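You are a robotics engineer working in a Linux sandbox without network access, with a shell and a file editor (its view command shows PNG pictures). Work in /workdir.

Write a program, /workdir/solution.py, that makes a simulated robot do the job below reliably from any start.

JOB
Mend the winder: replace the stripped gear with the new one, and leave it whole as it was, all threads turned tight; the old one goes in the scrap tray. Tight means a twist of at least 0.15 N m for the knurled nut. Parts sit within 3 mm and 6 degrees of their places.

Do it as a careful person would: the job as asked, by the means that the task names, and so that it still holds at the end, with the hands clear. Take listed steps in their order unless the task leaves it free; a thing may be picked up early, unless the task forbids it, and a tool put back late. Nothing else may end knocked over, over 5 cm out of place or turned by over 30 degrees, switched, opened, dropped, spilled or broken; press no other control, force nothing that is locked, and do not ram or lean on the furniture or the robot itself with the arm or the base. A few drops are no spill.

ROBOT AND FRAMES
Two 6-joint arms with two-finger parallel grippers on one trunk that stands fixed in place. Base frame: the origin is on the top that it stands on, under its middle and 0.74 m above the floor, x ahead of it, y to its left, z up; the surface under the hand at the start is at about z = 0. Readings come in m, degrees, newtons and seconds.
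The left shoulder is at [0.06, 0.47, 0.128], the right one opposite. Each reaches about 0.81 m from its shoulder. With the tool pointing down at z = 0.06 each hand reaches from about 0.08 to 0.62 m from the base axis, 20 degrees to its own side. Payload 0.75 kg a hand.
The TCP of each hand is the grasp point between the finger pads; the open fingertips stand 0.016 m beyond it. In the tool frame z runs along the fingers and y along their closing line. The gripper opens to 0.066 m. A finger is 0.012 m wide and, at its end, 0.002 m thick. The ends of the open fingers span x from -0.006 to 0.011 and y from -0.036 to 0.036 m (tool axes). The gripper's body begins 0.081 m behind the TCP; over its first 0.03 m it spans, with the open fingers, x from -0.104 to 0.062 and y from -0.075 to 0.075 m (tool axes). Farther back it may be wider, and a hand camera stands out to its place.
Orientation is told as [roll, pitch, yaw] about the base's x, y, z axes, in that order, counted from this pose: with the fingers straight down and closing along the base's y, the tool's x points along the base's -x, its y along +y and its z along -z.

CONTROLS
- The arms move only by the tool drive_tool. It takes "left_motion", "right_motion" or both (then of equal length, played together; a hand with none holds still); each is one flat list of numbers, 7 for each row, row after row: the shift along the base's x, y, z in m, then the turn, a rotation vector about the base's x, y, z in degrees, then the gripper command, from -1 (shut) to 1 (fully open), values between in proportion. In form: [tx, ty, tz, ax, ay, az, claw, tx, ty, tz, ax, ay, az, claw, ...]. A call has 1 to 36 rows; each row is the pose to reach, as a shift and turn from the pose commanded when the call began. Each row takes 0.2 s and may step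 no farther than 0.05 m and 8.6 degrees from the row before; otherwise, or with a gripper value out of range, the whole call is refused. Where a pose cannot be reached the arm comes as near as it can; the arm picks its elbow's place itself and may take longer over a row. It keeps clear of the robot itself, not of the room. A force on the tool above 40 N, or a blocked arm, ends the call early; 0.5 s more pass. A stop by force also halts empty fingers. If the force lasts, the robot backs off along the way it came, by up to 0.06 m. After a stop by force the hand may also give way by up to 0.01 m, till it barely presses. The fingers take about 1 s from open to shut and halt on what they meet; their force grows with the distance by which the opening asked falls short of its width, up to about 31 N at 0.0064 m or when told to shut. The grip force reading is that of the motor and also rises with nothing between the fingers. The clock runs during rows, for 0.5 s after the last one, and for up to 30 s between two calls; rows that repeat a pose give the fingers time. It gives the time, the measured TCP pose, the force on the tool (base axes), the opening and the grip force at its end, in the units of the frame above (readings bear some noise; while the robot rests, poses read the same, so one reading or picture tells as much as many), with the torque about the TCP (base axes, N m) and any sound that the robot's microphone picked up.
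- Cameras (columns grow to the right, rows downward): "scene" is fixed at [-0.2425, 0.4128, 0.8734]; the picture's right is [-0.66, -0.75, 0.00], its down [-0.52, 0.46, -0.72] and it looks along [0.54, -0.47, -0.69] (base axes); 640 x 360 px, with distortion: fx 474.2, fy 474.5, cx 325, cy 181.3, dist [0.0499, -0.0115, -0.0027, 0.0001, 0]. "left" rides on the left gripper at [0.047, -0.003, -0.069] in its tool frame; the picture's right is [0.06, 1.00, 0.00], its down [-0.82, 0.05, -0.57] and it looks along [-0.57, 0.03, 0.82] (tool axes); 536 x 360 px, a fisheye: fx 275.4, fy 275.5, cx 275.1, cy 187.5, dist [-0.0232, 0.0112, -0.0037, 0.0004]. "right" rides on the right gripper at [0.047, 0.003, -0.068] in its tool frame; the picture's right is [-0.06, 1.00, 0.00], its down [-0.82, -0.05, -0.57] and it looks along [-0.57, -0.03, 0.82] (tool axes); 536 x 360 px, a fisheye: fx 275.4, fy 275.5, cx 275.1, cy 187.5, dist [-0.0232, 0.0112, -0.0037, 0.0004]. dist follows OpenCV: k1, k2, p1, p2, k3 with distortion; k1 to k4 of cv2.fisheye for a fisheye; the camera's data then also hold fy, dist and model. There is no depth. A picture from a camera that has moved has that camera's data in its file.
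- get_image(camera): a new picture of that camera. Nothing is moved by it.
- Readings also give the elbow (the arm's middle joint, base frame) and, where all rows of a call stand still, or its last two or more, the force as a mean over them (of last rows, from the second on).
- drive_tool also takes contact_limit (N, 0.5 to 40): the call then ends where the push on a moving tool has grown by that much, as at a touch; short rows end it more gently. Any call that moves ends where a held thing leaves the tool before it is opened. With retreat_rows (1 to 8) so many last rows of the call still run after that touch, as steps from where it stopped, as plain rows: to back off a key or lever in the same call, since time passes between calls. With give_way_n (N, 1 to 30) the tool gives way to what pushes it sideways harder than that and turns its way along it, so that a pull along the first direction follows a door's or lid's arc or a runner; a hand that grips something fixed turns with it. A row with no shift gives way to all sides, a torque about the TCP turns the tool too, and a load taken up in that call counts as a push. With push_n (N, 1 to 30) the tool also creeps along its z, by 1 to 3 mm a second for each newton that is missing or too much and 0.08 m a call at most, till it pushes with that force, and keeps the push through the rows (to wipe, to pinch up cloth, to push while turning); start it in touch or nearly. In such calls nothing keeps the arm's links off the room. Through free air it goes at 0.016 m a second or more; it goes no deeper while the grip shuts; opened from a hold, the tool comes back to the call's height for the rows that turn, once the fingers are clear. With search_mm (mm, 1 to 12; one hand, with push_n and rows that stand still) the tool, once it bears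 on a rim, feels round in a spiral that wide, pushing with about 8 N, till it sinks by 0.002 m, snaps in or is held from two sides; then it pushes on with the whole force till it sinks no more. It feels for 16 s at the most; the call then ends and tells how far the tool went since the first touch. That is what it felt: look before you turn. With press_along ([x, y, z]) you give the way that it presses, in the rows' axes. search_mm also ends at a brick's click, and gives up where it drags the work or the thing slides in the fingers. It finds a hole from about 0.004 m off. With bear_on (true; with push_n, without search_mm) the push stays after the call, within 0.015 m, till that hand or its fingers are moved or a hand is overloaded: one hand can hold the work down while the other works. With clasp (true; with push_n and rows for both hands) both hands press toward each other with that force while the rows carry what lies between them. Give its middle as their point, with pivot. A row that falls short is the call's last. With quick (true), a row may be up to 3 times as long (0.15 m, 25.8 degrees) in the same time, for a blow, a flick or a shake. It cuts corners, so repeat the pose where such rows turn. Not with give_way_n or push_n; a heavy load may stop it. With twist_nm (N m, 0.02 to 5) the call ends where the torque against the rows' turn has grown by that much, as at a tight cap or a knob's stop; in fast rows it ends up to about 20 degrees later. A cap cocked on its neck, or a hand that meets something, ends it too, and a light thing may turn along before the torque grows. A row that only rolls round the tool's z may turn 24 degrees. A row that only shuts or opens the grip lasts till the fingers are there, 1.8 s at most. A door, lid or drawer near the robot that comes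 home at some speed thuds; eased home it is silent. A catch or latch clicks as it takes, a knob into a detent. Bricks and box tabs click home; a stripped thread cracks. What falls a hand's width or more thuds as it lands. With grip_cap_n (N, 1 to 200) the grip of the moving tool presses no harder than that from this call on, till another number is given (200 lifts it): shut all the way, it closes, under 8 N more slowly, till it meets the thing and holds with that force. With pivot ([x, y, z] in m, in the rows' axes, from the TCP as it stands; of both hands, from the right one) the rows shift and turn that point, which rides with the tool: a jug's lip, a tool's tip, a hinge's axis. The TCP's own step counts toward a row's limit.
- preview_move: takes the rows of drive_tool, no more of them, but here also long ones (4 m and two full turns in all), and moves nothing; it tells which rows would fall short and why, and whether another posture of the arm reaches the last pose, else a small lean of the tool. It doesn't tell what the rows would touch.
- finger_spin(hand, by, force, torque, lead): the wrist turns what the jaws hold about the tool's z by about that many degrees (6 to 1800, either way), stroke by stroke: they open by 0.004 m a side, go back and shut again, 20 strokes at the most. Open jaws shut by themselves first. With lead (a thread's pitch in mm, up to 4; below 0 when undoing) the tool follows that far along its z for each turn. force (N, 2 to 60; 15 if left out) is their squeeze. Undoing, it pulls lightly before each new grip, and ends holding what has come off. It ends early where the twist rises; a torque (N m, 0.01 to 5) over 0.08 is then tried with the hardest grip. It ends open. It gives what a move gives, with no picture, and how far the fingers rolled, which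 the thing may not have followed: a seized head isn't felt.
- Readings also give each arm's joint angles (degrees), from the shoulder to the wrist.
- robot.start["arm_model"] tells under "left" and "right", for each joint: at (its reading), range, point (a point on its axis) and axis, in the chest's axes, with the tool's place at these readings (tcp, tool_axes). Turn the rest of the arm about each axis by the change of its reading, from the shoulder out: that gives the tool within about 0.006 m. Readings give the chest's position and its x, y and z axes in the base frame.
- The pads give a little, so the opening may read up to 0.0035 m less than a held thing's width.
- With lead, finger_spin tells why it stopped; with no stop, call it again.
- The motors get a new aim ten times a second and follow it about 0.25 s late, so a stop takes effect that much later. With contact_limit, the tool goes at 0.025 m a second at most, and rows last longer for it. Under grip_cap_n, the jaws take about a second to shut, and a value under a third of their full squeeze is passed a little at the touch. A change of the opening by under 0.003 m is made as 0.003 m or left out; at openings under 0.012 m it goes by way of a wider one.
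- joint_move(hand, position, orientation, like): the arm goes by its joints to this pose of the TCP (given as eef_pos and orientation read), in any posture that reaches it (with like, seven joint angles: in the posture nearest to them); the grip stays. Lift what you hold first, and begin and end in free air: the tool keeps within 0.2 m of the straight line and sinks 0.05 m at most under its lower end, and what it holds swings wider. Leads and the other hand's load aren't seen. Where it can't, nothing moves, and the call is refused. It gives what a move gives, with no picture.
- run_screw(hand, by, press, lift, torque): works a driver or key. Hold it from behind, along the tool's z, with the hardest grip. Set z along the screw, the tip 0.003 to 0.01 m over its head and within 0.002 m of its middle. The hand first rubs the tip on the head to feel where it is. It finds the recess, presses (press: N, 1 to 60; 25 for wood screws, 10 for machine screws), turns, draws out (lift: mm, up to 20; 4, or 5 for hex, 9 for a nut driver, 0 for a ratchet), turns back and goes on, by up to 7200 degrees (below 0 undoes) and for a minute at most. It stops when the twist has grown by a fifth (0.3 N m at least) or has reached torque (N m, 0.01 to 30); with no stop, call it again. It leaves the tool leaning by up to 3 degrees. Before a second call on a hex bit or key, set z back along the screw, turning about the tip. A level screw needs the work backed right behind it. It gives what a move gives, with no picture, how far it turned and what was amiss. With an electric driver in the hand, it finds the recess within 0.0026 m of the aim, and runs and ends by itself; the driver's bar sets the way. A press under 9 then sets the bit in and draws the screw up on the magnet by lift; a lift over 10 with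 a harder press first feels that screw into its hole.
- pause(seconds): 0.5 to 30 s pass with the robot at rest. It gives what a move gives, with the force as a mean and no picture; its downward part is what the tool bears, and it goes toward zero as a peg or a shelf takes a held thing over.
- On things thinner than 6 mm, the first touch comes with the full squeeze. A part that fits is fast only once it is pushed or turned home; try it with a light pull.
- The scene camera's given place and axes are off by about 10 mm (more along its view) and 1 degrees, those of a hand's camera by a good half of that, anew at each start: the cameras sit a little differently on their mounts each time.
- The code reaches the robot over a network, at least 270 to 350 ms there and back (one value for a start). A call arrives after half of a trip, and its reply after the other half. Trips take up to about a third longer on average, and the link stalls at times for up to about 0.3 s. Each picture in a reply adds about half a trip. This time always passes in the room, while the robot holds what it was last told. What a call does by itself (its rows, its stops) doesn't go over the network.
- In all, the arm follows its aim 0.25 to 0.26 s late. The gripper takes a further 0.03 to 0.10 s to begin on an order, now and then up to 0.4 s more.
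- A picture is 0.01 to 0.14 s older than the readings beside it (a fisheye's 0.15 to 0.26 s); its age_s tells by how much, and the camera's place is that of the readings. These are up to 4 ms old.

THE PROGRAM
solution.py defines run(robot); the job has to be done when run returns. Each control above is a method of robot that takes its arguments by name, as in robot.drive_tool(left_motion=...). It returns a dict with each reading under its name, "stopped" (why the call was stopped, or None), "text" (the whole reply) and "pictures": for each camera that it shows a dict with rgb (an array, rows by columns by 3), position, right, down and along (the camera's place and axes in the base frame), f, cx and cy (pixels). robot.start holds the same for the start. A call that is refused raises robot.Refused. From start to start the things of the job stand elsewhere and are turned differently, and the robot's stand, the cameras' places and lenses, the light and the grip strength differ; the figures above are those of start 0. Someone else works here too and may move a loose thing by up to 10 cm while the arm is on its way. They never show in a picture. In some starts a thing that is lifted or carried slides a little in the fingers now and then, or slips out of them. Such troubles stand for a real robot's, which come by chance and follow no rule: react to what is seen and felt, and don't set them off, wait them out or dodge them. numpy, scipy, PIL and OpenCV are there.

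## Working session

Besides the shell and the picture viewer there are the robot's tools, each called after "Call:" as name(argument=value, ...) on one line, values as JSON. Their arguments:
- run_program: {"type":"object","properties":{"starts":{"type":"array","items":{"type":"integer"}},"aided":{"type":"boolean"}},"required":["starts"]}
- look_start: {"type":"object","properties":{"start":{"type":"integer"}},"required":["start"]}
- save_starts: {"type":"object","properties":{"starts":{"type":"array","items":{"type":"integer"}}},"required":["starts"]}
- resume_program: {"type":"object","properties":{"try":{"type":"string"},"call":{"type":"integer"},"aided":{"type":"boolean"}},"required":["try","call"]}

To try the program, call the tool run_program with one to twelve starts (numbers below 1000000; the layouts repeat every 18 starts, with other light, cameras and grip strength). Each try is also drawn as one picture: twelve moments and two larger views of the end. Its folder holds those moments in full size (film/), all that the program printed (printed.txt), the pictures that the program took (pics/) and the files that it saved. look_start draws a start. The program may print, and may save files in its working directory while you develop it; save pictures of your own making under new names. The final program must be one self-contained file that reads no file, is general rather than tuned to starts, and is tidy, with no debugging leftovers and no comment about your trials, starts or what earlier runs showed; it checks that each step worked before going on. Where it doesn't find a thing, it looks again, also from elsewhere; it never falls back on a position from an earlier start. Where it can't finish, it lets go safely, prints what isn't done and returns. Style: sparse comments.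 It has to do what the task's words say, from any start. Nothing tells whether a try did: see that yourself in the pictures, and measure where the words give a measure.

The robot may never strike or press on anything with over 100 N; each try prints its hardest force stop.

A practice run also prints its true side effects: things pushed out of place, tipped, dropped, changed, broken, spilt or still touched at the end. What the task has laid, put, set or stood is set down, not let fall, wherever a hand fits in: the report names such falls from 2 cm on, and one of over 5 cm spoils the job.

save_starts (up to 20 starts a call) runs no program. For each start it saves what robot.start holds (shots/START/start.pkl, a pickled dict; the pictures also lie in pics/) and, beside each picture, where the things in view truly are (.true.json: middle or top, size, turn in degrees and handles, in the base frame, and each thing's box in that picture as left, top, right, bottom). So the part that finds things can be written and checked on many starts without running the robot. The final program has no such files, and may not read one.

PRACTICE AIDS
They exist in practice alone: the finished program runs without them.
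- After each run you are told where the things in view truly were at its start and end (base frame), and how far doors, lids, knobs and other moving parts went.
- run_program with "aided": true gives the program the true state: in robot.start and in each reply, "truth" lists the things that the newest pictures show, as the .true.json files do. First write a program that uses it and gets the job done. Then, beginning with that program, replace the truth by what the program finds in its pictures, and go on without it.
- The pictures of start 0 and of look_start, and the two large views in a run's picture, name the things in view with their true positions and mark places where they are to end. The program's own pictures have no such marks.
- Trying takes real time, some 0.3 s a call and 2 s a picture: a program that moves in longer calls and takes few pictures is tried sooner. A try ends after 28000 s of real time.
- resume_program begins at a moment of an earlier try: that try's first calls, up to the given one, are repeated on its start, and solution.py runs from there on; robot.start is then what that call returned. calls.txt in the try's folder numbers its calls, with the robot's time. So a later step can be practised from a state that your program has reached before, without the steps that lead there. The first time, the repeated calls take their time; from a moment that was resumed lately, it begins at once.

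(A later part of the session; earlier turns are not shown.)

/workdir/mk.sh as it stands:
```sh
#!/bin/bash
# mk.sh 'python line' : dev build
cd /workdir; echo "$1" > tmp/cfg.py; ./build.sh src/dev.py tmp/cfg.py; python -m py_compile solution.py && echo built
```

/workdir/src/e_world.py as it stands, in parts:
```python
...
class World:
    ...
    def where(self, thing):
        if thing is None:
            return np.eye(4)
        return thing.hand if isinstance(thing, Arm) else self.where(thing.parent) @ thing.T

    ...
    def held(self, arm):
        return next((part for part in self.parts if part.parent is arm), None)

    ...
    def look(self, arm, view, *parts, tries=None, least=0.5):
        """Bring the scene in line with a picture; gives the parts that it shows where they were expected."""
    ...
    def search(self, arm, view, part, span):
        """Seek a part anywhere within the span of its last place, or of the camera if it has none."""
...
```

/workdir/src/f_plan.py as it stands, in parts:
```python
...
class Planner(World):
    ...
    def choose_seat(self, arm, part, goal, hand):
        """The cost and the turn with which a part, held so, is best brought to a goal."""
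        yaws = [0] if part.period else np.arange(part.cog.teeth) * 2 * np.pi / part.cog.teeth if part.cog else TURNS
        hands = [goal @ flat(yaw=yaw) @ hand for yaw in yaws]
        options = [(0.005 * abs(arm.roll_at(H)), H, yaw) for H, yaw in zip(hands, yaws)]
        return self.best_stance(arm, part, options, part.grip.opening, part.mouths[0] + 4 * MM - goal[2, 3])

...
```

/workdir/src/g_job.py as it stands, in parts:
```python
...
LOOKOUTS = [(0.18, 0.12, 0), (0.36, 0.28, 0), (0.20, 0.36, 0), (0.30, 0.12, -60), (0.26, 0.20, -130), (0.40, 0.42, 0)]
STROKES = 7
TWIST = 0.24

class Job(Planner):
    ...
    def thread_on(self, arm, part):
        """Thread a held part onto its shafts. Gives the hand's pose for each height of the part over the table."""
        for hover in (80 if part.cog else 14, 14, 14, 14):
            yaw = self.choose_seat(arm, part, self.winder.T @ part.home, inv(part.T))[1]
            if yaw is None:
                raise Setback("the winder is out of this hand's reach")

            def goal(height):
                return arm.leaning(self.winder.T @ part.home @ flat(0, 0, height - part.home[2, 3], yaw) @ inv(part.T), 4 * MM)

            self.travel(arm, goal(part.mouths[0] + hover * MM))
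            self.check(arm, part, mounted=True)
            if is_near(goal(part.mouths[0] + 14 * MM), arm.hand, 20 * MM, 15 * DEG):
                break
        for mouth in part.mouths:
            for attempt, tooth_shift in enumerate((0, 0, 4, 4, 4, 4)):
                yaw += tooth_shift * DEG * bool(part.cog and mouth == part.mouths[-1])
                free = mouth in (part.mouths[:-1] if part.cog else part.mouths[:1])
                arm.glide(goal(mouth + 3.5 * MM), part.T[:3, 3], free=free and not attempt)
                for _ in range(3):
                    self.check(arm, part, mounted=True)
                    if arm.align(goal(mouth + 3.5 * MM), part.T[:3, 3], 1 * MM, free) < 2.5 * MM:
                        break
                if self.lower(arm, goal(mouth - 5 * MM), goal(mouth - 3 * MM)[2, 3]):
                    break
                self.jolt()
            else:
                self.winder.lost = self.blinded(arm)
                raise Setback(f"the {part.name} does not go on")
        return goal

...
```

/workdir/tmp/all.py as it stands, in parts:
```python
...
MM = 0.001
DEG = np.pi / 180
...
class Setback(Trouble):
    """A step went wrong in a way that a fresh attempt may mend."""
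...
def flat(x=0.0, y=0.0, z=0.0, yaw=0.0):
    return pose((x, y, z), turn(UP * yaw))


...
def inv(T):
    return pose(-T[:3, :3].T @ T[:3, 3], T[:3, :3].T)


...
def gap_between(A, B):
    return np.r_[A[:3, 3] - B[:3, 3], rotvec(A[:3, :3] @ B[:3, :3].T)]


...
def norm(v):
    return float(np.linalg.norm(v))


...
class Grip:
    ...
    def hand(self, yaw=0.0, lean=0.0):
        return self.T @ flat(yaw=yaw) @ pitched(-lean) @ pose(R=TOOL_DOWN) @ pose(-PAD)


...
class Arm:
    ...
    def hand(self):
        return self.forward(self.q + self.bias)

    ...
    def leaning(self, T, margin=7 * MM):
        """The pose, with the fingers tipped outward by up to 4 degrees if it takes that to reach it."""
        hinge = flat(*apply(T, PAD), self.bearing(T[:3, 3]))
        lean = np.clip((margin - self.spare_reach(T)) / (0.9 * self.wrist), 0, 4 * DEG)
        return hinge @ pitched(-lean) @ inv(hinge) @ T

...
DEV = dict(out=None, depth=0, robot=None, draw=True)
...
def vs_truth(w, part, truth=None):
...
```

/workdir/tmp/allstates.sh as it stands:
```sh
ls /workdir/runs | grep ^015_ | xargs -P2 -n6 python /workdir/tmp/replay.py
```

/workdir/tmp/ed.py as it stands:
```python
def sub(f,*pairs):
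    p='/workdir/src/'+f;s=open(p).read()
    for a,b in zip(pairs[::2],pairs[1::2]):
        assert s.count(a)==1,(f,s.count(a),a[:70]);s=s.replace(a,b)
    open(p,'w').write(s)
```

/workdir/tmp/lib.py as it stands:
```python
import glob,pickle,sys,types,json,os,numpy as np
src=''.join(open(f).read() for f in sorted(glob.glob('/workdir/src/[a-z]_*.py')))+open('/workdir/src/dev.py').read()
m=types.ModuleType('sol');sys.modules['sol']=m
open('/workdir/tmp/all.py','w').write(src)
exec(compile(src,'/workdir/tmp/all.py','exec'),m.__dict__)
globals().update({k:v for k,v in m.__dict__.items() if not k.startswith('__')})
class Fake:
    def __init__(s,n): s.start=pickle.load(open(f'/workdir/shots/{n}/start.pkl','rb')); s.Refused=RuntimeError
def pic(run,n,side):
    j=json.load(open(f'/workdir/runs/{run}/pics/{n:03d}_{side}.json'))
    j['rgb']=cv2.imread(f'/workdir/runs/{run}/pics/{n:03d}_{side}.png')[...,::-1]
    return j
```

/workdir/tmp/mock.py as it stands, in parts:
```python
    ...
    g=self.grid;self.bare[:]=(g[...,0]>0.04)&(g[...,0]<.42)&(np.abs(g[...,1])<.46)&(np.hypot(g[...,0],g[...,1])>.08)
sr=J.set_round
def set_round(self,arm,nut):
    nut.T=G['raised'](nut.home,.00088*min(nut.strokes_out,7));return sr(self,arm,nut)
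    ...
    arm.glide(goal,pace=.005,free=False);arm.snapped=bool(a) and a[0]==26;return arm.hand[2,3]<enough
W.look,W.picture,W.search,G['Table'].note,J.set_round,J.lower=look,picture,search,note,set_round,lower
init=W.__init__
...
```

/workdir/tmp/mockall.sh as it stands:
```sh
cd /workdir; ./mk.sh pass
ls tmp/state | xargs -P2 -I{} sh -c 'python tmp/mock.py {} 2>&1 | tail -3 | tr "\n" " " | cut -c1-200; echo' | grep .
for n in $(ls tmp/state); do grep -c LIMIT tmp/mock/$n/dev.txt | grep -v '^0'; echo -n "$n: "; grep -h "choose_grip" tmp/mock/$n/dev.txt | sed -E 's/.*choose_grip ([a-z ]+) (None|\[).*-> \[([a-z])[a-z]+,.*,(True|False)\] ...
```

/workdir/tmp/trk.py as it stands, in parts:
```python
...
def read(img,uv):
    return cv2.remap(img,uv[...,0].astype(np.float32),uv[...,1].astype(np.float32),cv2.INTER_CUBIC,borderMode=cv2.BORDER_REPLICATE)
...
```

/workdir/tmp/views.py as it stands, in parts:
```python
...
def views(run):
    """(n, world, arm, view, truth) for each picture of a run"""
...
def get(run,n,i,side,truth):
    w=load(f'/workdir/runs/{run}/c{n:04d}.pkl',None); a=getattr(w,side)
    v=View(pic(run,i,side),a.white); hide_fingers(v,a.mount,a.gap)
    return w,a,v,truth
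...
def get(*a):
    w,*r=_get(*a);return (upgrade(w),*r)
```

```bash
cd /workdir && cat src/b_vision.py
```

```text
# ---------------------------------------------------------------- pictures

TABLE, CREAM, WHITE, STEEL, GREY, SLATE, GREEN, BLUE, GOLD, ORANGE, WOOD, RED = range(12)
# Mean and spread of log(R/G), log(B/G) and log brightness, counted from the table top's.
PAINT = np.array([
    [0.00, 0.00, -0.10, 0.030, 0.035, 0.40],
    [0.05, -0.08, -0.10, 0.035, 0.040, 0.45],
    [0.00, 0.02, 0.05, 0.030, 0.040, 0.35],
    [0.00, 0.03, -0.30, 0.040, 0.050, 0.50],
    [0.01, 0.04, -1.00, 0.050, 0.060, 0.45],
    [-0.19, 0.11, -0.50, 0.070, 0.060, 0.40],
    [-0.60, 0.00, -0.70, 0.180, 0.090, 0.40],
    [-0.33, 0.45, -0.50, 0.120, 0.130, 0.40],
    [0.22, -0.68, -0.40, 0.120, 0.160, 0.50],
    [0.35, -0.73, -0.70, 0.080, 0.150, 0.45],
    [0.22, -0.35, -0.35, 0.060, 0.080, 0.35],
    [0.85, -0.05, -0.80, 0.220, 0.100, 0.40]], np.float32)
ACROSS = np.array([[0, 1], [-1, 0]])


def tone(rgb):
    level = np.log(np.maximum(rgb, 0) + 8)
    return np.stack([level[..., 0] - level[..., 1], level[..., 2] - level[..., 1], level.mean(-1)], -1)


def sample(image, uv):
    uv = uv.astype(np.float32)
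    return cv2.remap(image, uv[..., 0], uv[..., 1], cv2.INTER_CUBIC, borderMode=cv2.BORDER_REPLICATE)


class View:
    """A picture from a hand's fisheye camera."""

    def __init__(self, picture, white=None):
        self.rgb = picture["rgb"].astype(np.float32)
        self.f = np.array([picture["f"], picture["fy"]])
        self.centre = np.array([picture["cx"], picture["cy"]])
        self.lens = np.array(picture["dist"], float)
        u, _, vt = np.linalg.svd(np.array([picture["right"], picture["down"], picture["along"]]).T)
        self.told = pose(picture["position"], u @ vt)
        self.height, self.width = self.rgb.shape[:2]
        y, x = np.mgrid[:self.height, :self.width]
        self.free = (np.hypot(x - self.centre[0], y - self.centre[1]) < 1.04 * self.f[0]).astype(np.uint8)
        self.raw = tone(cv2.GaussianBlur(self.rgb, (0, 0), 1.0))
        self.white = white

    def table_tone(self, cam):
        """The commonest light tone where the table should be in sight."""
        tones, seen = self.tones_at(cam, lattice((0.08, -0.45), (0.48, 0.45), 0.005))
        tones = tones[seen]
        tones = tones[tones[:, 2] > np.percentile(tones[:, 2], 80) - 0.35]
        white = np.median(tones, 0)
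        for _ in range(4):
            off = np.linalg.norm(tones[:, :2] - white[:2], axis=1)
            white = np.median(tones[off <= max(0.035, np.percentile(off, 20))], 0)
        return white

    def misfit(self, colour, tones):
        return (((tones - self.white - PAINT[colour, ..., :3]) / PAINT[colour, ..., 3:]) ** 2).sum(-1)

    def project(self, P):
        r = np.maximum(np.hypot(P[:, 0], P[:, 1]), 1e-9)
        a = np.arctan2(r, P[:, 2])
        return self.centre + self.f * P[:, :2] * (a * self.bend(np.minimum(a, 1.5)) / r)[:, None]

    def bend(self, a):
        k, a2 = self.lens, a * a
        return 1 + a2 * (k[0] + a2 * (k[1] + a2 * (k[2] + a2 * k[3])))

    def rays(self, uv):
        m = (uv - self.centre) / self.f
        a = r = np.maximum(np.linalg.norm(m, axis=1), 1e-9)
        for _ in range(3):
            a = r / self.bend(np.minimum(a, 1.5))
        return np.c_[m * (np.sin(a) / r)[:, None], np.cos(a)]

    def sees(self, uv):
        x, y = np.round(uv).astype(int).T
        inside = (x > 2) & (x < self.width - 3) & (y > 2) & (y < self.height - 3)
        return inside & (self.free[y.clip(0, self.height - 1), x.clip(0, self.width - 1)] > 0)

    def tones_at(self, cam, points, image=None):
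        """The tones at a grid of points, and whether each is in the picture."""
        uv, shape = self.project(apply(inv(cam), points.reshape(-1, 3))), points.shape[:2]
        return sample(self.raw if image is None else image, uv.reshape(*shape, 2)), self.sees(uv).reshape(shape)

    def normals(self, P, ways):
        uv = self.project(P)
        return uv, unit(self.project(P + 1e-4 * ways) - uv) @ ACROSS

    def profiles(self, uv, normals, reach):
        """Along each normal: the places tried, the colours before and after, and the slope between."""
        s = np.arange(-reach - 3, reach + 3.1, 0.5)
        at = uv[:, None] + s[:, None] * normals[:, None]
        rgb = sum(sample(self.rgb, at + k * (normals @ ACROSS)[:, None]) for k in (-1.2, 0, 1.2)) / 3
        cut = [rgb[:, k:k + len(s) - 12] for k in range(13)]
        before, after = sum(cut[:4]) / 4, sum(cut[9:]) / 4
        slope = ((cut[7] + cut[8] - cut[4] - cut[5]) * unit(after - before)).sum(-1) / 3
        return s[6:-6], before, after, slope


def best_step(s, slope, score):
    """The best scoring peak of each slope, to a fraction of a pixel."""
    peak = np.zeros(slope.shape, bool)
    peak[:, 1:-1] = (slope[:, 1:-1] >= slope[:, :-2]) & (slope[:, 1:-1] > slope[:, 2:])
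    score = score * peak
    i, k = np.arange(len(slope)), score.argmax(1).clip(1, len(s) - 2)
    a, b, c = slope[i, k - 1], slope[i, k], slope[i, k + 1]
    return s[k] + (0.25 * (a - c) / np.minimum(a - 2 * b + c, -1e-6)).clip(-0.5, 0.5), score[i, k]


def cast(cam, rays, scene):
    """What each ray meets first: its distance, its colour and whether it faces up."""
    rays = rays @ cam[:3, :3].T
    depth = np.where(rays[:, 2] < -1e-6, -(cam[2, 3] + 2 * MM) / np.minimum(rays[:, 2], -1e-6), 9.0)
    colour, top = np.full(len(rays), TABLE), np.ones(len(rays), bool)
    for T, solids in scene:
        eye, ways = apply(inv(T), cam[:3, 3]), rays @ T[:3, :3]
        for solid in solids:
            middle, radius = solid.bounds()
            along = ways @ (middle - eye)
            k = np.flatnonzero(along ** 2 > (middle - eye) @ (middle - eye) - radius ** 2)
            t, cap = solid.hit(eye, ways[k])
            near = t < depth[k]
            k = k[near]
            depth[k], colour[k], top[k] = t[near], solid.colour, cap[near] & (abs(T[2, 2]) > 0.7)
    return depth, colour, top


class Edges:
    """Points on the edges of a scene that a camera should see, and where the picture has them."""

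    def __init__(self, view, cam, scene, wanted, reach):
        rows = [np.zeros((0, 14))]
        for i in wanted:
            M = inv(cam) @ scene[i][0]
            eye = inv(M)[:3, 3]
            for j, solid in enumerate(scene[i][1]):
                if solid.edges:
                    spots, ways = solid.outline(eye, 3 * MM)
                    P = solid.point(spots)
                    rows.append(np.c_[np.tile([i, j], (len(P), 1)), spots, P, apply(M, P), ways @ M[:3, :3].T])
        rows = np.vstack(rows)
        uv, n = view.normals(rows[:, 8:11], rows[:, 11:])
        keep = view.sees(uv + 3 * n) & view.sees(uv - 3 * n)
        rows, uv, n = rows[keep], uv[keep], n[keep]
        wide = max(3.5, 0.7 * reach)
        probes = uv[:, None] + np.array([-wide, -0.6, 0, 0.6, wide])[:, None] * n[:, None]
        depth, colour, top = (a.reshape(-1, 5) for a in cast(cam, view.rays(probes.reshape(-1, 2)), scene))
        even = (top[:, 0] == top[:, 1]) & (top[:, 3] == top[:, 4])
        vivid = colour[:, [1, 3]].max(1) > STEEL
        keep = ((depth[:, 2] > np.linalg.norm(rows[:, 8:11], axis=1) - 0.7 * MM)
                & (colour[:, 0] == colour[:, 1]) & (colour[:, 3] == colour[:, 4])
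                & np.where(colour[:, 1] != colour[:, 3], vivid | even, even & (top[:, 1] != top[:, 3])))
        self.rows, self.uv, self.normal = rows[keep], uv[keep], n[keep]
        self.owner, self.point = self.rows[:, 0].astype(int), self.rows[:, 5:8]
        self.aim, self.found = self.uv, np.zeros(len(self.uv), bool)
        if keep.any():
            self.seek(view, colour[keep][:, [1, 3]], top[keep][:, [1, 3]].astype(float), reach)

    def seek(self, view, colour, top, reach):
        s, before, after, slope = view.profiles(self.uv, self.normal, reach)
        before, after = tone(before), tone(after)
        a, b = PAINT[colour[:, 0]], PAINT[colour[:, 1]]
        change = b[:, :3] - a[:, :3]
        change[:, 2] += 0.4 * (top[:, 1] - top[:, 0])
        weight = change / (a[:, 3:] ** 2 + b[:, 3:] ** 2)
        weight /= (weight * change).sum(1, keepdims=True)
        step = ((after - before) * weight[:, None]).sum(-1)
        miss = view.misfit(colour[:, :1], before) + view.misfit(colour[:, 1:], after)
        score = np.minimum(step, 1.2) * np.exp(-miss / 40 - 0.3 * (s / reach) ** 2) * (slope > 3) * slope / (abs(slope) + 6)
        shift, score = best_step(s, slope, score)
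        self.aim, self.found = self.uv + shift[:, None] * self.normal, score > 0.15

    def offsets(self, view, cam, poses):
        M = (inv(cam) @ np.array(poses))[self.owner]
        P = (M[:, :3, :3] @ self.point[:, :, None])[:, :, 0] + M[:, :3, 3]
        return ((view.project(P) - self.aim) * self.normal).sum(1)


def robust_step(residual, x, information, scale, use, noise=1.0):
    """One Gauss-Newton step with outliers weighted down and a prior around zero."""
    r0 = residual(x)[use]
    J = np.array([(residual(x + 1e-5 * e)[use] - r0) / 1e-5 for e in np.eye(len(x))]).T
    step = np.zeros(len(x))
    for _ in range(6):
        w = 1 / (1 + ((r0 + J @ step) / scale) ** 2) / noise ** 2
        H = (J.T * w) @ J + information
        step = -np.linalg.solve(H, (J.T * w) @ r0 + information @ x)
    return x + step, H


def tooth_phase(view, cam, T, cog, scene, play):
    """For a gear near the pose T: its pose with a gap on its x axis, and how clear its teeth are."""
    face = UP * cog.z1 * (apply(inv(T), cam[:3, 3])[2] > 0)
    a = np.arange(8 * cog.teeth) * 2 * np.pi / (8 * cog.teeth)
    ring = np.c_[np.cos(a), np.sin(a), 0 * a]
    near = apply(inv(cam) @ T, face + ring * cog.r0)
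    clear = cast(cam, unit(near), scene)[0] > np.linalg.norm(near, axis=1) - 6 * MM
    shifts = lattice((-play, -play), (play, play), 0.4 * MM).reshape(-1, 3)
    rim, seen = view.tones_at(cam, apply(T, face + shifts[:, None] + ring * (cog.r0 + 2 * MM)))
    inner, _ = view.tones_at(cam, apply(T, face + shifts[:, None] + ring * (cog.r0 - 1.7 * MM)))
    gaps, use = np.minimum(np.linalg.norm(rim - inner, axis=-1), 0.35), clear & seen
    wave = ((gaps - ndimage.uniform_filter1d(gaps, 8, mode="wrap")) * use) @ np.exp(1j * cog.teeth * a)
    k = np.abs(wave).argmax()
    return T @ flat(*shifts[k], np.angle(wave[k]) / cog.teeth), abs(wave[k]) / max(use[k].sum(), len(a) / 3)


def toothed_discs(light, cell, cog):
    """The cells of a top view that lie within a ring of the cog's teeth."""
    n = int(1.2 * cog.tip / cell)
    x, y = np.mgrid[-n:n + 1, -n:n + 1] * cell
    ring = np.exp(1j * cog.teeth * np.arctan2(y, x) - (np.hypot(x, y) / MM - cog.teeth) ** 2 / 4)
    fine = ((light - cv2.blur(light, (5, 5))) / 0.05).clip(-1, 1)
    match = np.hypot(cv2.filter2D(fine, -1, ring.real), cv2.filter2D(fine, -1, ring.imag)) / np.abs(ring).sum()
    middles = (match > 0.19) & (match == ndimage.maximum_filter(match, n))
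    return middles.any() & (ndimage.distance_transform_edt(~middles) * cell < cog.tip)


class Search:
    """A patch of the table as a picture shows it, in which a thing is sought by its colours and shape."""

    def __init__(self, view, cam, others, thing, centre, span, likely=None):
        self.cam, self.others, self.thing = cam, others, thing
        cloud = np.vstack([apply(T, solid.cloud()) for T, solids in thing for solid in solids])
        self.middle = (cloud.min(0) + cloud.max(0)) / 2
        self.radius = np.linalg.norm(cloud - self.middle, axis=1).max()
        self.cell = max(self.radius / 24, 1.2 * norm(cam[:3, 3] - centre) / view.f[0])
        self.half, self.play = int(1.7 * self.radius / self.cell) + 3, int(0.4 * self.radius / self.cell) + 1
        self.border = self.half + self.play
        span += self.border * self.cell
        self.grid = lattice((-span, -span), (span, span), self.cell) + centre
        self.rays = unit(apply(inv(cam), self.grid))
        tones, self.seen = view.tones_at(cam, self.grid)
        if likely:
            self.seen &= likely(self.grid)
        behind = np.full(self.seen.shape, TABLE)
        self.depth, behind[self.seen], _ = cast(cam, self.rays[self.seen], others)
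        rival = np.minimum(view.misfit(behind, tones), 12)
        self.odds = {c: (((rival - view.misfit(c, tones)) / 6).clip(-1, 1) * self.seen).astype(np.float32)
                     for c in {solid.colour for _, solids in thing for solid in solids}}
        for cog in (solid for _, solids in thing for solid in solids if isinstance(solid, Cog)):
            odds = self.odds[cog.colour]
            odds[toothed_discs(tones[..., 2], self.cell, cog) & self.seen & (odds > -0.7)] = 1
        self.alike = np.maximum(np.max(list(self.odds.values()), 0), 0)

    def window(self, image, at, half):
        return image[at[0] - half:at[0] + half + 1, at[1] - half:at[1] + half + 1] if half else image

    def draw(self, T, rays):
        return cast(self.cam, rays, [(T @ M, solids) for M, solids in self.thing])

    def scores(self, at, rest, yaw, half):
        """Draw the thing lying one way at a cell; gives its pose, its area, and how it fits when shifted about."""
        eye, ray = self.cam[:3, 3], self.rays[tuple(at)]
        way, T = self.cam[:3, :3] @ ray, flat(yaw=yaw) @ rest
        ground = max(0, eye[2] + way[2] * cast(self.cam, ray[None], self.others)[0][0])
        ground *= ground < 0.052 and self.radius < 0.07
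        middle = apply(T, self.middle)
        T = shifted(T, eye + way * (middle[2] + ground - eye[2]) / way[2] - middle)
        rays = self.window(self.rays, at, self.half)
        colour = self.draw(T, rays.reshape(-1, 3))[1].reshape(rays.shape[:2])
        inside = colour != TABLE
        halo = ndimage.binary_dilation(inside, iterations=max(2, self.half // 8)) & ~inside
        pairs = [(odds if half else odds.clip(-0.1, 1), colour == c) for c, odds in self.odds.items()]
        pairs.append((-self.alike, halo if half else 0.5 * halo))
        return T, inside, sum(cv2.matchTemplate(self.window(odds, at, half), mask.astype(np.float32), cv2.TM_CCORR)
                              for odds, mask in pairs)

    def match(self, at, rest, yaw):
        """The score, cell, yaw, pose and share of fitting area at the best place near a cell."""
        at = at.clip(self.border, len(self.grid) - self.border - 1)
        T, inside, score = self.scores(at, rest, yaw, self.border)
        step = np.array(np.unravel_index(score.argmax(), score.shape)) - self.play
        area = max((inside & self.window(self.seen, at + step, self.half)).sum(), 0.6 * inside.sum(), 1)
        return score.max(), at + step, yaw, shifted(T, np.r_[step * self.cell, 0]), score.max() / area

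    def best(self, rest, yaws):
        """The pose that fits best for the thing lying one way at about one of the yaws, and how well it fits."""
        found, middle = [], np.array(self.seen.shape) // 2
        maps = np.array([self.scores(middle, rest, yaw, 0)[2] for yaw in yaws])
        top = maps.max(0)
        peaks = np.argwhere((top == ndimage.maximum_filter(top, self.half)) & (top > 0.3 * max(top.max(), 1)))
        for i, j in sorted(peaks, key=lambda at: -top[tuple(at)])[:4]:
            near = np.unique((maps[:, i, j].argmax() + np.array([0, -1, 1, 6, 12, 18])) % len(yaws))
            trial = max((self.match(np.array([i, j]) + self.half, rest, yaw) for yaw in yaws[near]), key=lambda t: t[0])
            for turns in ((0, -10, -5, 5, 10), (0, -2.5, 2.5)) if len(yaws) > 1 else [(0,)]:
                trial = max((self.match(trial[1], rest, trial[2] + d * DEG) for d in turns), key=lambda t: t[0])
            found.append(trial)
        return max(found, key=lambda t: t[0] * np.clip(t[4], 0, 1))[3:] if found else (None, 0)

    def evidence(self, T):
        """How much of the patch the thing explains at a pose, and how far the cells that it covers agree."""
        depth, colour, _ = self.draw(T, self.rays[self.seen])
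        odds = np.concatenate([odds[self.seen][(colour == c) & (depth < self.depth + 2 * MM)] for c, odds in self.odds.items()])
        return odds.sum(), odds.sum() / (np.abs(odds).sum() + 5)


# ---------------------------------------------------------------- fingers

def finger_corners(gap, side):
    """One finger's outline from its far root over the tip to its near shoulder, in the tool frame."""
    corners = np.array([[-12.9, 0, -41.6], [-3.1, 0, 16], [6.9, 0, 16], [6.9, 1.5, 16], [16.4, 11.5, -21.6]]) * MM
    return (corners + [0, gap / 2, 0]) * [1, side, 1]


def finger_edges(gap):
    points, ways = [], []
    for side in (1, -1):
        c = finger_corners(gap, side)
        for a, b, t in ((0, 1, np.linspace(0.2, 0.96, 25)), (1, 2, np.linspace(0.2, 0.8, 10)),
                        (3, 4, np.linspace(0.06, 0.7, 20))):
            points.append(c[a] + t[:, None] * (c[b] - c[a]))
            ways.append(np.tile(-side * unit(c[b] - c[a]), (len(t), 1)))
    return np.vstack(points), np.vstack(ways)


def hide_fingers(view, mount, gap):
    hidden = np.zeros_like(view.free)
    for side in (1, -1):
        c = finger_corners(gap, side)
        shoulder, out = c[3] + 0.7 * (c[4] - c[3]), np.array([0, 0.15 * side, 0])
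        root = c[0] + 0.5 * (c[0] - c[1])
        ring = np.array([root, c[1], c[2], c[3], shoulder, shoulder + out, root + out, root])
        P = np.vstack([np.linspace(a, b, 12) for a, b in zip(ring, ring[1:])])
        cv2.fillPoly(hidden, [np.round(view.project(apply(inv(mount), P))).astype(np.int32)], 1)
    view.free[cv2.dilate(hidden, np.ones((5, 5), np.uint8)) > 0] = 0


def find_mount(view, told, gap):
    """The camera's true place on the hand, from the fingers in its picture; None if they are unclear."""
    points, ways = finger_edges(gap)

    def outline(x):
        M = inv(nudged(told, x))
        return view.normals(apply(M, points), ways @ M[:3, :3].T)

    def contrast(x):
        uv, n = outline(x)
        inside, outside = sample(view.raw[..., 2], np.array([uv - 4 * n, uv + 4 * n]))
        return (outside - inside).clip(-1, 1).sum()

    grid = np.mgrid[-12:12.1:1.5, -12:12.1:1.5, -12:12.1:6].reshape(3, -1).T * MM
    x = max((np.r_[told[:3, :3] @ g, 0, 0, 0] for g in grid), key=contrast)
    information = np.diag(1 / np.array([4 * MM] * 3 + [0.6 * DEG] * 3) ** 2)
    for reach in (12, 8, 5, 3, 2, 2):
        uv, n = outline(x)
        s, before, after, slope = view.profiles(uv, n, reach)
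        shift, score = best_step(s, slope, slope * (after.sum(-1) > before.sum(-1)) / (before.mean(-1) + 10))
        aim, use = uv + shift[:, None] * n, (score > 0.2) & view.sees(uv)
        x, _ = robust_step(lambda y: ((outline(y)[0] - aim) * n).sum(1), x, information, 0.2 * reach, use, 0.5)
    good = use & (np.abs(((outline(x)[0] - aim) * n).sum(1)) < 0.8)
    tips = np.r_[25:35, 80:90]
    return nudged(told, x) if good.mean() > 0.75 and good[tips].mean() > 0.7 else None
```

```bash
cd /workdir && ./mk.sh pass && cat > tmp/covr.py <<'EOF'
from views import *
import re
class R0: n=0;clock=0;truth=None;winder=None
DEV['robot']=R0
for run in sys.argv[1:]:
    V=views(run);txt=open(f'/workdir/runs/{run}/dev.txt').read()
    n0=int(re.search(r'^ *(\d+) +\d+ +===== 9 ',txt,re.M)[1])
    m=re.search(r'^ *(\d+) +\d+ +===== 11 ',txt,re.M);n1=int(m[1]) if m else n0+120
    T=None
    print(run)
    for n in [k for k in V if n0<k<n1][:int(os.environ.get('N',14))]:
        res=[]
        for new in (0,1):
            w,a,v,truth=get(*V[n]);R0.truth=truth
            if not w.cover.seated: break
            p=w.held(a) or min(w.nuts,key=lambda p:norm(w.where(p)[:3,3]-a.hand[:3,3]))
            if not new: w.doubt[23:,23:]*=1e-6
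            elif T is not None: w.cover.T=T;w.doubt[23:,23:]=D
            s=w.look(a,v,p)
            res.append(vs_truth(w,p,truth).split('|')[-1][:23])
            if new: T,D=w.cover.T,w.doubt[23:,23:]
        if res: print(n,p.name[:5],'held' if p.parent is a else '',res,'cover',gap_between(T,w.cover.home)[[0,1,5]]/[MM,MM,DEG],np.sqrt(np.diag(D))/[MM,MM,DEG])
EOF
export PYTHONPATH=$PYTHONPATH:tmp; python tmp/covr.py 017_start53 017_start43 017_start38
```

```text
built
017_start53
235 crank  [' err [ 0.2  0.2 -0.7] y', ' err [-0.3  0.  -0.5] y'] cover [ 0.4 -0.3  0.4] [0.4 0.6 0.4]
237 crank  [' err [ 0.5 -0.2 -0.5] y', ' err [ 0.4 -0.2 -0.4] y'] cover [ 0.4 -0.4  0.3] [0.3 0.6 0.3]
240 crank held [' err [-0.3 -0.  -0.2] y', ' err [-0.5  0.4  0.1] y'] cover [ 0.4 -0.4  0.3] [0.3 0.6 0.3]
242 crank held [' err [ 0.  -0.2 -1.3] y', ' err [-0.4  0.1 -0.8] y'] cover [ 0.5 -0.4  0.3] [0.3 0.5 0.3]
244 crank held [' err [ 0.6  0.2 -0.7] y', ' err [0.8 0.1 0.3] yaw '] cover [ 0.7 -0.7  0.1] [0.2 0.2 0.2]
246 crank held [' err [ 0.5  0.8 -1.2] y', ' err [ 0.5  0.8 -0.7] y'] cover [ 0.7 -0.7  0.1] [0.2 0.2 0.1]
251 crank held [' err [ 0.5  0.2 -0.8] y', ' err [ 0.4  0.3 -0.5] y'] cover [ 0.7 -0.7  0.1] [0.2 0.2 0.1]
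253 crank  [' err [-0.6  0.8  0.3] y', ' err [-0.6  0.5 -0.8] y'] cover [ 0.7 -0.7  0.1] [0.2 0.1 0.1]
256 crank  [' err [-0.5  0.6  0.8] y', ' err [-0.5  0.4 -0.3] y'] cover [ 0.6 -0.7  0.2] [0.2 0.1 0.1]
259 crank  [' err [-0.4  0.5  1.1] y', ' err [-0.6  0.3 -0.1] y'] cover [ 0.6 -0.7  0.2] [0.2 0.1 0.1]
263 crank  [' err [-0.4  0.4  1.3] y', ' err [-0.5  0.4  0.2] y'] cover [ 0.5 -0.7  0.2] [0.1 0.1 0.1]
266 crank  [' err [-0.4  0.4  1.4] y', ' err [-0.5  0.4  0.3] y'] cover [ 0.4 -0.6  0.2] [0.1 0.1 0.1]
269 crank  [' err [-0.4  0.4  0.6] y', ' err [-0.5  0.3 -0.4] y'] cover [ 0.4 -0.6  0.2] [0.1 0.1 0.1]
272 crank  [' err [-0.4  0.4  0.7] y', ' err [-0.5  0.3 -0.3] y'] cover [ 0.4 -0.6  0.2] [0.1 0.1 0.1]
017_start43
218 crank  [' err [ 1.4 -0.2 -0.5] y', ' err [ 1.4 -0.3 -0.4] y'] cover [ 0.2 -2.   0.1] [0.5 0.2 0.1]
220 crank  [' err [ 1.2  0.  -0.8] y', ' err [ 1.4 -0.1 -0.6] y'] cover [ 0.3 -2.1  0.1] [0.5 0.2 0.1]
222 crank held [' err [ 0.7 -1.8  1.2] y', ' err [ 0.7  0.2 -0.7] y'] cover [ 0.3 -2.2  0.1] [0.5 0.2 0.1]
224 crank held [' err [ 0.1 -2.6  2.1] y', ' err [ 1.3 -0.4 -0.7] y'] cover [ 0.2 -2.2  0. ] [0.4 0.2 0.1]
226 crank held [' err [ 0.4  0.5 -0.3] y', ' err [ 0.7 -1.3  0.1] y'] cover [ 0.2 -2.2  0. ] [0.4 0.2 0.1]
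228 crank held [' err [ 1.1  1.1 -0.8] y', ' err [ 1.  -1.  -0.9] y'] cover [-0. -2.  0.] [0.4 0.1 0.1]
233 crank held [' err [ 0.2  1.3 -0.8] y', ' err [ 0.1 -0.8 -0.8] y'] cover [-0. -2.  0.] [0.3 0.1 0.1]
241 crank held [' err [ 0.3  1.4 -0.6] y', ' err [ 0.2 -0.6 -0.6] y'] cover [-0. -2.  0.] [0.3 0.1 0.1]
247 crank held [' err [ 0.3  1.4 -0.6] y', ' err [ 0.2 -0.6 -0.6] y'] cover [-0. -2.  0.] [0.3 0.1 0.1]
251 crank held [' err [-0.   1.2 -0.8] y', ' err [-0.1 -0.8 -0.8] y'] cover [-0. -2.  0.] [0.3 0.1 0.1]
256 crank held [' err [ 0.4  0.7 -0.5] y', ' err [ 0.3 -1.3 -0.5] y'] cover [-0. -2.  0.] [0.3 0.1 0.1]
262 crank held [' err [ 0.4  0.7 -0.5] y', ' err [ 0.3 -1.4 -0.3] y'] cover [-0.1 -2.   0. ] [0.3 0.1 0.1]
264 crank held [' err [1.6 0.9 0.8] yaw ', ' err [1.6 0.9 0.8] yaw '] cover [-0.1 -2.   0. ] [0.3 0.1 0.1]
270 crank  [' err [ 1.9  1.2 -0.1] y', ' err [-0.6 -0.2 -0.1] y'] cover [-0. -2. -0.] [0.3 0.1 0.1]
017_start38
216 crank  [' err [-1.6 -1.2  0.2] y', ' err [-0.7 -1.9 -0.1] y'] cover [-1.6 -0.4  0.2] [0.5 0.6 0.4]
218 crank  [' err [-1.4 -1.1  0.7] y', ' err [-1.4 -1.1  0.7] y'] cover [-1.6 -0.4  0.2] [0.5 0.6 0.4]
221 crank held [' err [-0.9 -1.1  0.8] y', ' err [-0.9 -1.1  0.8] y'] cover [-1.6 -0.4  0.2] [0.5 0.6 0.4]
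223 crank held [' err [-0.2 -0.2 -0. ] y', ' err [-0.2 -0.2 -0. ] y'] cover [-1.6 -0.4  0.2] [0.5 0.6 0.4]
225 crank held [' err [ 0.1 -2.   3.7] y', ' err [-0.5 -1.4  0.2] y'] cover [-1.3 -0.6  0.3] [0.1 0.2 0.1]
227 crank held [' err [-0.4 -1.5  3.9] y', ' err [-0.6 -1.9  2.3] y'] cover [-1.  -0.5  0.4] [0.1 0.1 0.1]
232 crank held [' err [-1.1 -0.8  4.2] y', ' err [-1.3 -1.4  2.9] y'] cover [-0.9 -0.5  0.5] [0.1 0.1 0.1]
236 crank held [' err [ 0.3 -0.4  3.6] y', ' err [ 0.1 -1.1  2.3] y'] cover [-0.8 -0.5  0.5] [0.1 0.1 0.1]
241 crank held [' err [-0.8 -1.1  3.1] y', ' err [-0.9 -1.8  1.8] y'] cover [-0.8 -0.5  0.6] [0.1 0.1 0.1]
245 crank held [' err [-0.3 -0.1  2.6] y', ' err [-0.6 -1.   2.1] y'] cover [-0.7 -0.5  0.6] [0.1 0.1 0.1]
250 crank held [' err [0.3 0.4 2.2] yaw ', ' err [-0.1 -0.3  1.8] y'] cover [-0.7 -0.5  0.6] [0.1 0.1 0. ]
252 crank  [' err [-0.1  0.7  0.5] y', ' err [-0.2  0.2  0.2] y'] cover [-0.7 -0.5  0.6] [0.1 0.1 0. ]
256 crank  [' err [-0.   0.7  0.8] y', ' err [-0.2  0.1  0.6] y'] cover [-0.7 -0.5  0.5] [0.1 0.1 0. ]
259 crank  [' err [0.  0.7 0.8] yaw ', ' err [-0.2  0.   0.8] y'] cover [-0.7 -0.4  0.5] [0.1 0.1 0. ]
```

```bash
cd /workdir && export PYTHONPATH=$PYTHONPATH:tmp && python - <<'EOF'
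from ed import sub
sub('src/g_job.py',
'''STROKES = 7
''','''FEELERS = np.array([(0, 0), (0, 0), (1, 0), (0, 1), (-1, 0), (0, -1)]) * 1.2 * MM
STROKES = 7
''',
'''        for hover in (80 if part.cog else 14, 14, 14, 14):
            yaw = self.choose_seat(arm, part, self.winder.T @ part.home, inv(part.T))[1]
            if yaw is None:
                raise Setback("the winder is out of this hand's reach")

            def goal(height):
                return arm.leaning(self.winder.T @ part.home @ flat(0, 0, height - part.home[2, 3], yaw) @ inv(part.T), 4 * MM)

''','''        def goal(height):
            return arm.leaning(self.winder.T @ part.home @ flat(*aside, height - part.home[2, 3], yaw) @ inv(part.T), 4 * MM)

        aside = FEELERS[0]
        for hover in (80 if part.cog else 14, 14, 14, 14):
            yaw = self.choose_seat(arm, part, self.winder.T @ part.home, inv(part.T))[1]
            if yaw is None:
                raise Setback("the winder is out of this hand's reach")
''',
'''            for attempt, tooth_shift in enumerate((0, 0, 4, 4, 4, 4)):
                yaw += tooth_shift * DEG * bool(part.cog and mouth == part.mouths[-1])
''','''            for attempt, aside in enumerate(FEELERS):
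                if part.cog and mouth == part.mouths[-1] and attempt > 1:
                    yaw += 4 * DEG
''',
'''goal(mouth - 3 * MM)[2, 3]):''','''goal(mouth - (3 - attempt / 4) * MM)[2, 3]):''')
EOF
sed -n '/def thread_on/,/return goal/p' src/g_job.py; ./mk.sh pass; cat tmp/replay.py; time sh tmp/allstates.sh
```

```text
    def thread_on(self, arm, part):
        """Thread a held part onto its shafts. Gives the hand's pose for each height of the part over the table."""
        for hover in (80 if part.cog else 14, 14, 14, 14):
            yaw = self.choose_seat(arm, part, self.winder.T @ part.home, inv(part.T))[1]
            if yaw is None:
                raise Setback("the winder is out of this hand's reach")

            def goal(height):
                return arm.leaning(self.winder.T @ part.home @ flat(0, 0, height - part.home[2, 3], yaw) @ inv(part.T), 4 * MM)

            self.travel(arm, goal(part.mouths[0] + hover * MM))
            self.check(arm, part, mounted=True)
            if is_near(goal(part.mouths[0] + 14 * MM), arm.hand, 20 * MM, 15 * DEG):
                break
        for mouth in part.mouths:
            for attempt, tooth_shift in enumerate((0, 0, 4, 4, 4, 4)):
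                yaw += tooth_shift * DEG * bool(part.cog and mouth == part.mouths[-1])
                free = mouth in (part.mouths[:-1] if part.cog else part.mouths[:1])
                arm.glide(goal(mouth + 3.5 * MM), part.T[:3, 3], free=free and not attempt)
                for _ in range(3):
                    self.check(arm, part, mounted=True)
                    if arm.align(goal(mouth + 3.5 * MM), part.T[:3, 3], 1 * MM, free) < 2.5 * MM:
                        break
                if self.lower(arm, goal(mouth - 5 * MM), goal(mouth - 3 * MM)[2, 3]):
                    break
                self.jolt()
            else:
                self.winder.lost = self.blinded(arm)
                raise Setback(f"the {part.name} does not go on")
        return goal
built
"""replays the survey of a run with the present code; saves tmp/state/N/step01.pkl"""
from lib import *
class Replay:
    Refused=RuntimeError
    def __init__(s,run):
        s.run=run;s.start=pickle.load(open(f'/workdir/shots/{int(run.split("start")[1])}/start.pkl','rb'))
        s.log=load(f'/workdir/runs/{run}/log.pkl',None);s.k=0
        s.files=sorted(x for x in((int(os.path.basename(f).split('_')[0]),f) for f in glob.glob(f'/workdir/runs/{run}/pics/*.png')) if x[0]>0)
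    def drive_tool(s,**k):
        n,name,_,r=s.log[s.k];s.k+=1;assert name=='drive_tool',(n,name);return r
    def get_image(s,camera):
        n,name,_,r=s.log[s.k];s.k+=1;assert name=='get_image'
        return dict(r,pictures={camera:pic(s.run,s.files.pop(0)[0],camera)})
if __name__=='__main__':
  for run in sys.argv[1:]:
    r=Spy(Replay(run));DEV['robot']=r;job=Job(r);job.look_round();n=run.split('start')[1]
    os.makedirs(f'/workdir/tmp/state/{n}',exist_ok=True);save(job,f'/workdir/tmp/state/{n}/step01.pkl')Traceback (most recent call last):
  File "<stdin>", line 2, in <module>
  File "/workdir/tmp/ed.py", line 2, in sub
    p='/workdir/src/'+f;s=open(p).read()
                          ~~~~^^^
FileNotFoundError: [Errno 2] No such file or directory: '/workdir/src/src/g_job.py'

real	0m40.280s
user	1m17.835s
sys	0m0.740s
```

```bash
cd /workdir && export PYTHONPATH=$PYTHONPATH:tmp && python - <<'EOF'
from ed import sub
sub('g_job.py',
'''STROKES = 7
''','''FEELERS = np.array([(0, 0), (0, 0), (1, 0), (0, 1), (-1, 0), (0, -1)]) * 1.2 * MM
STROKES = 7
''',
'''        for hover in (80 if part.cog else 14, 14, 14, 14):
            yaw = self.choose_seat(arm, part, self.winder.T @ part.home, inv(part.T))[1]
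            if yaw is None:
                raise Setback("the winder is out of this hand's reach")

            def goal(height):
                return arm.leaning(self.winder.T @ part.home @ flat(0, 0, height - part.home[2, 3], yaw) @ inv(part.T), 4 * MM)

''','''        def goal(height):
            return arm.leaning(self.winder.T @ part.home @ flat(*aside, height - part.home[2, 3], yaw) @ inv(part.T), 4 * MM)

        aside = FEELERS[0]
        for hover in (80 if part.cog else 14, 14, 14, 14):
            yaw = self.choose_seat(arm, part, self.winder.T @ part.home, inv(part.T))[1]
            if yaw is None:
                raise Setback("the winder is out of this hand's reach")
''',
'''            for attempt, tooth_shift in enumerate((0, 0, 4, 4, 4, 4)):
                yaw += tooth_shift * DEG * bool(part.cog and mouth == part.mouths[-1])
''','''            for attempt, aside in enumerate(FEELERS):
                if part.cog and mouth == part.mouths[-1] and attempt > 1:
                    yaw += 4 * DEG
''',
'''goal(mouth - 3 * MM)[2, 3]):''','''goal(mouth - (3 - attempt / 4) * MM)[2, 3]):''')
EOF
sed -i 's/^sr=J.set_round/sr=J.gauge/; s/^def set_round(self,arm,nut):/def gauge(self,arm,nut):/; s/J.set_round,J.lower=look,picture,search,note,set_round,lower/J.gauge,J.lower=look,picture,search,note,gauge,lower/' tmp/mock.py; time sh tmp/mockall.sh
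```

```text
built
The winder is mended. 1 sim time 638 
The winder is mended. 0 sim time 648 
The winder is mended. 12 sim time 619 
The winder is mended. 13 sim time 612 
The winder is mended. 15 sim time 629 
The winder is mended. 16 sim time 632 
The winder is mended. 17 sim time 685 
The winder is mended. 3 sim time 620 
The winder is mended. 4 sim time 627 
The winder is mended. 5 sim time 627 
The winder is mended. 7 sim time 635 
The winder is mended. 9 sim time 636 
0: r-,r-,r-,l-,r-,r,l16,r,l,r,r,r, 312   648  END cpu 7
1: r-,r-,r-,l-,r-,r,l,r,l,r,r,r, 310   638  END cpu 7
12: r-,r-,r-,r-,r-,r,r23,r,r,r,r,r, 301   619  END cpu 7
13: r-,r-,r-,r-,r-,r,r3,r,r,r,r,r, 300   612  END cpu 7
15: r-,r-,r-,r-,r-,r,l8,r,r,r,r,r, 305   629  END cpu 7
16: r-,r-,r-,r-,r-,r,l,r,r,r,r,r, 306   632  END cpu 7
17: r-,l-,r-,l-,r-,r,l8,r,l,r,l,r, 318   685  END cpu 7
3: r-,r-,r-,r-,r-,r,l23,r,r,r,r,r, 304   620  END cpu 6
4: r-,r-,r-,r-,r-,r,l16,r,r,r,r,r, 304   627  END cpu 7
5: r-,r-,r-,r-,r-,r,l8,r,r,r,r,r, 305   627  END cpu 7
7: r-,r-,r-,l-,r-,r,l23,r,l,r,r,r, 311   635  END cpu 6
9: r-,r-,r-,l-,l-,r,l,l,l,r,r,r, 306   636  END cpu 6
real	0m45.973s
user	1m22.850s
sys	0m6.508s
```

```bash
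cd /workdir && ./mk.sh pass && rm -rf tmp/src_018 && cp -r src tmp/src_018
```

```text
built
```

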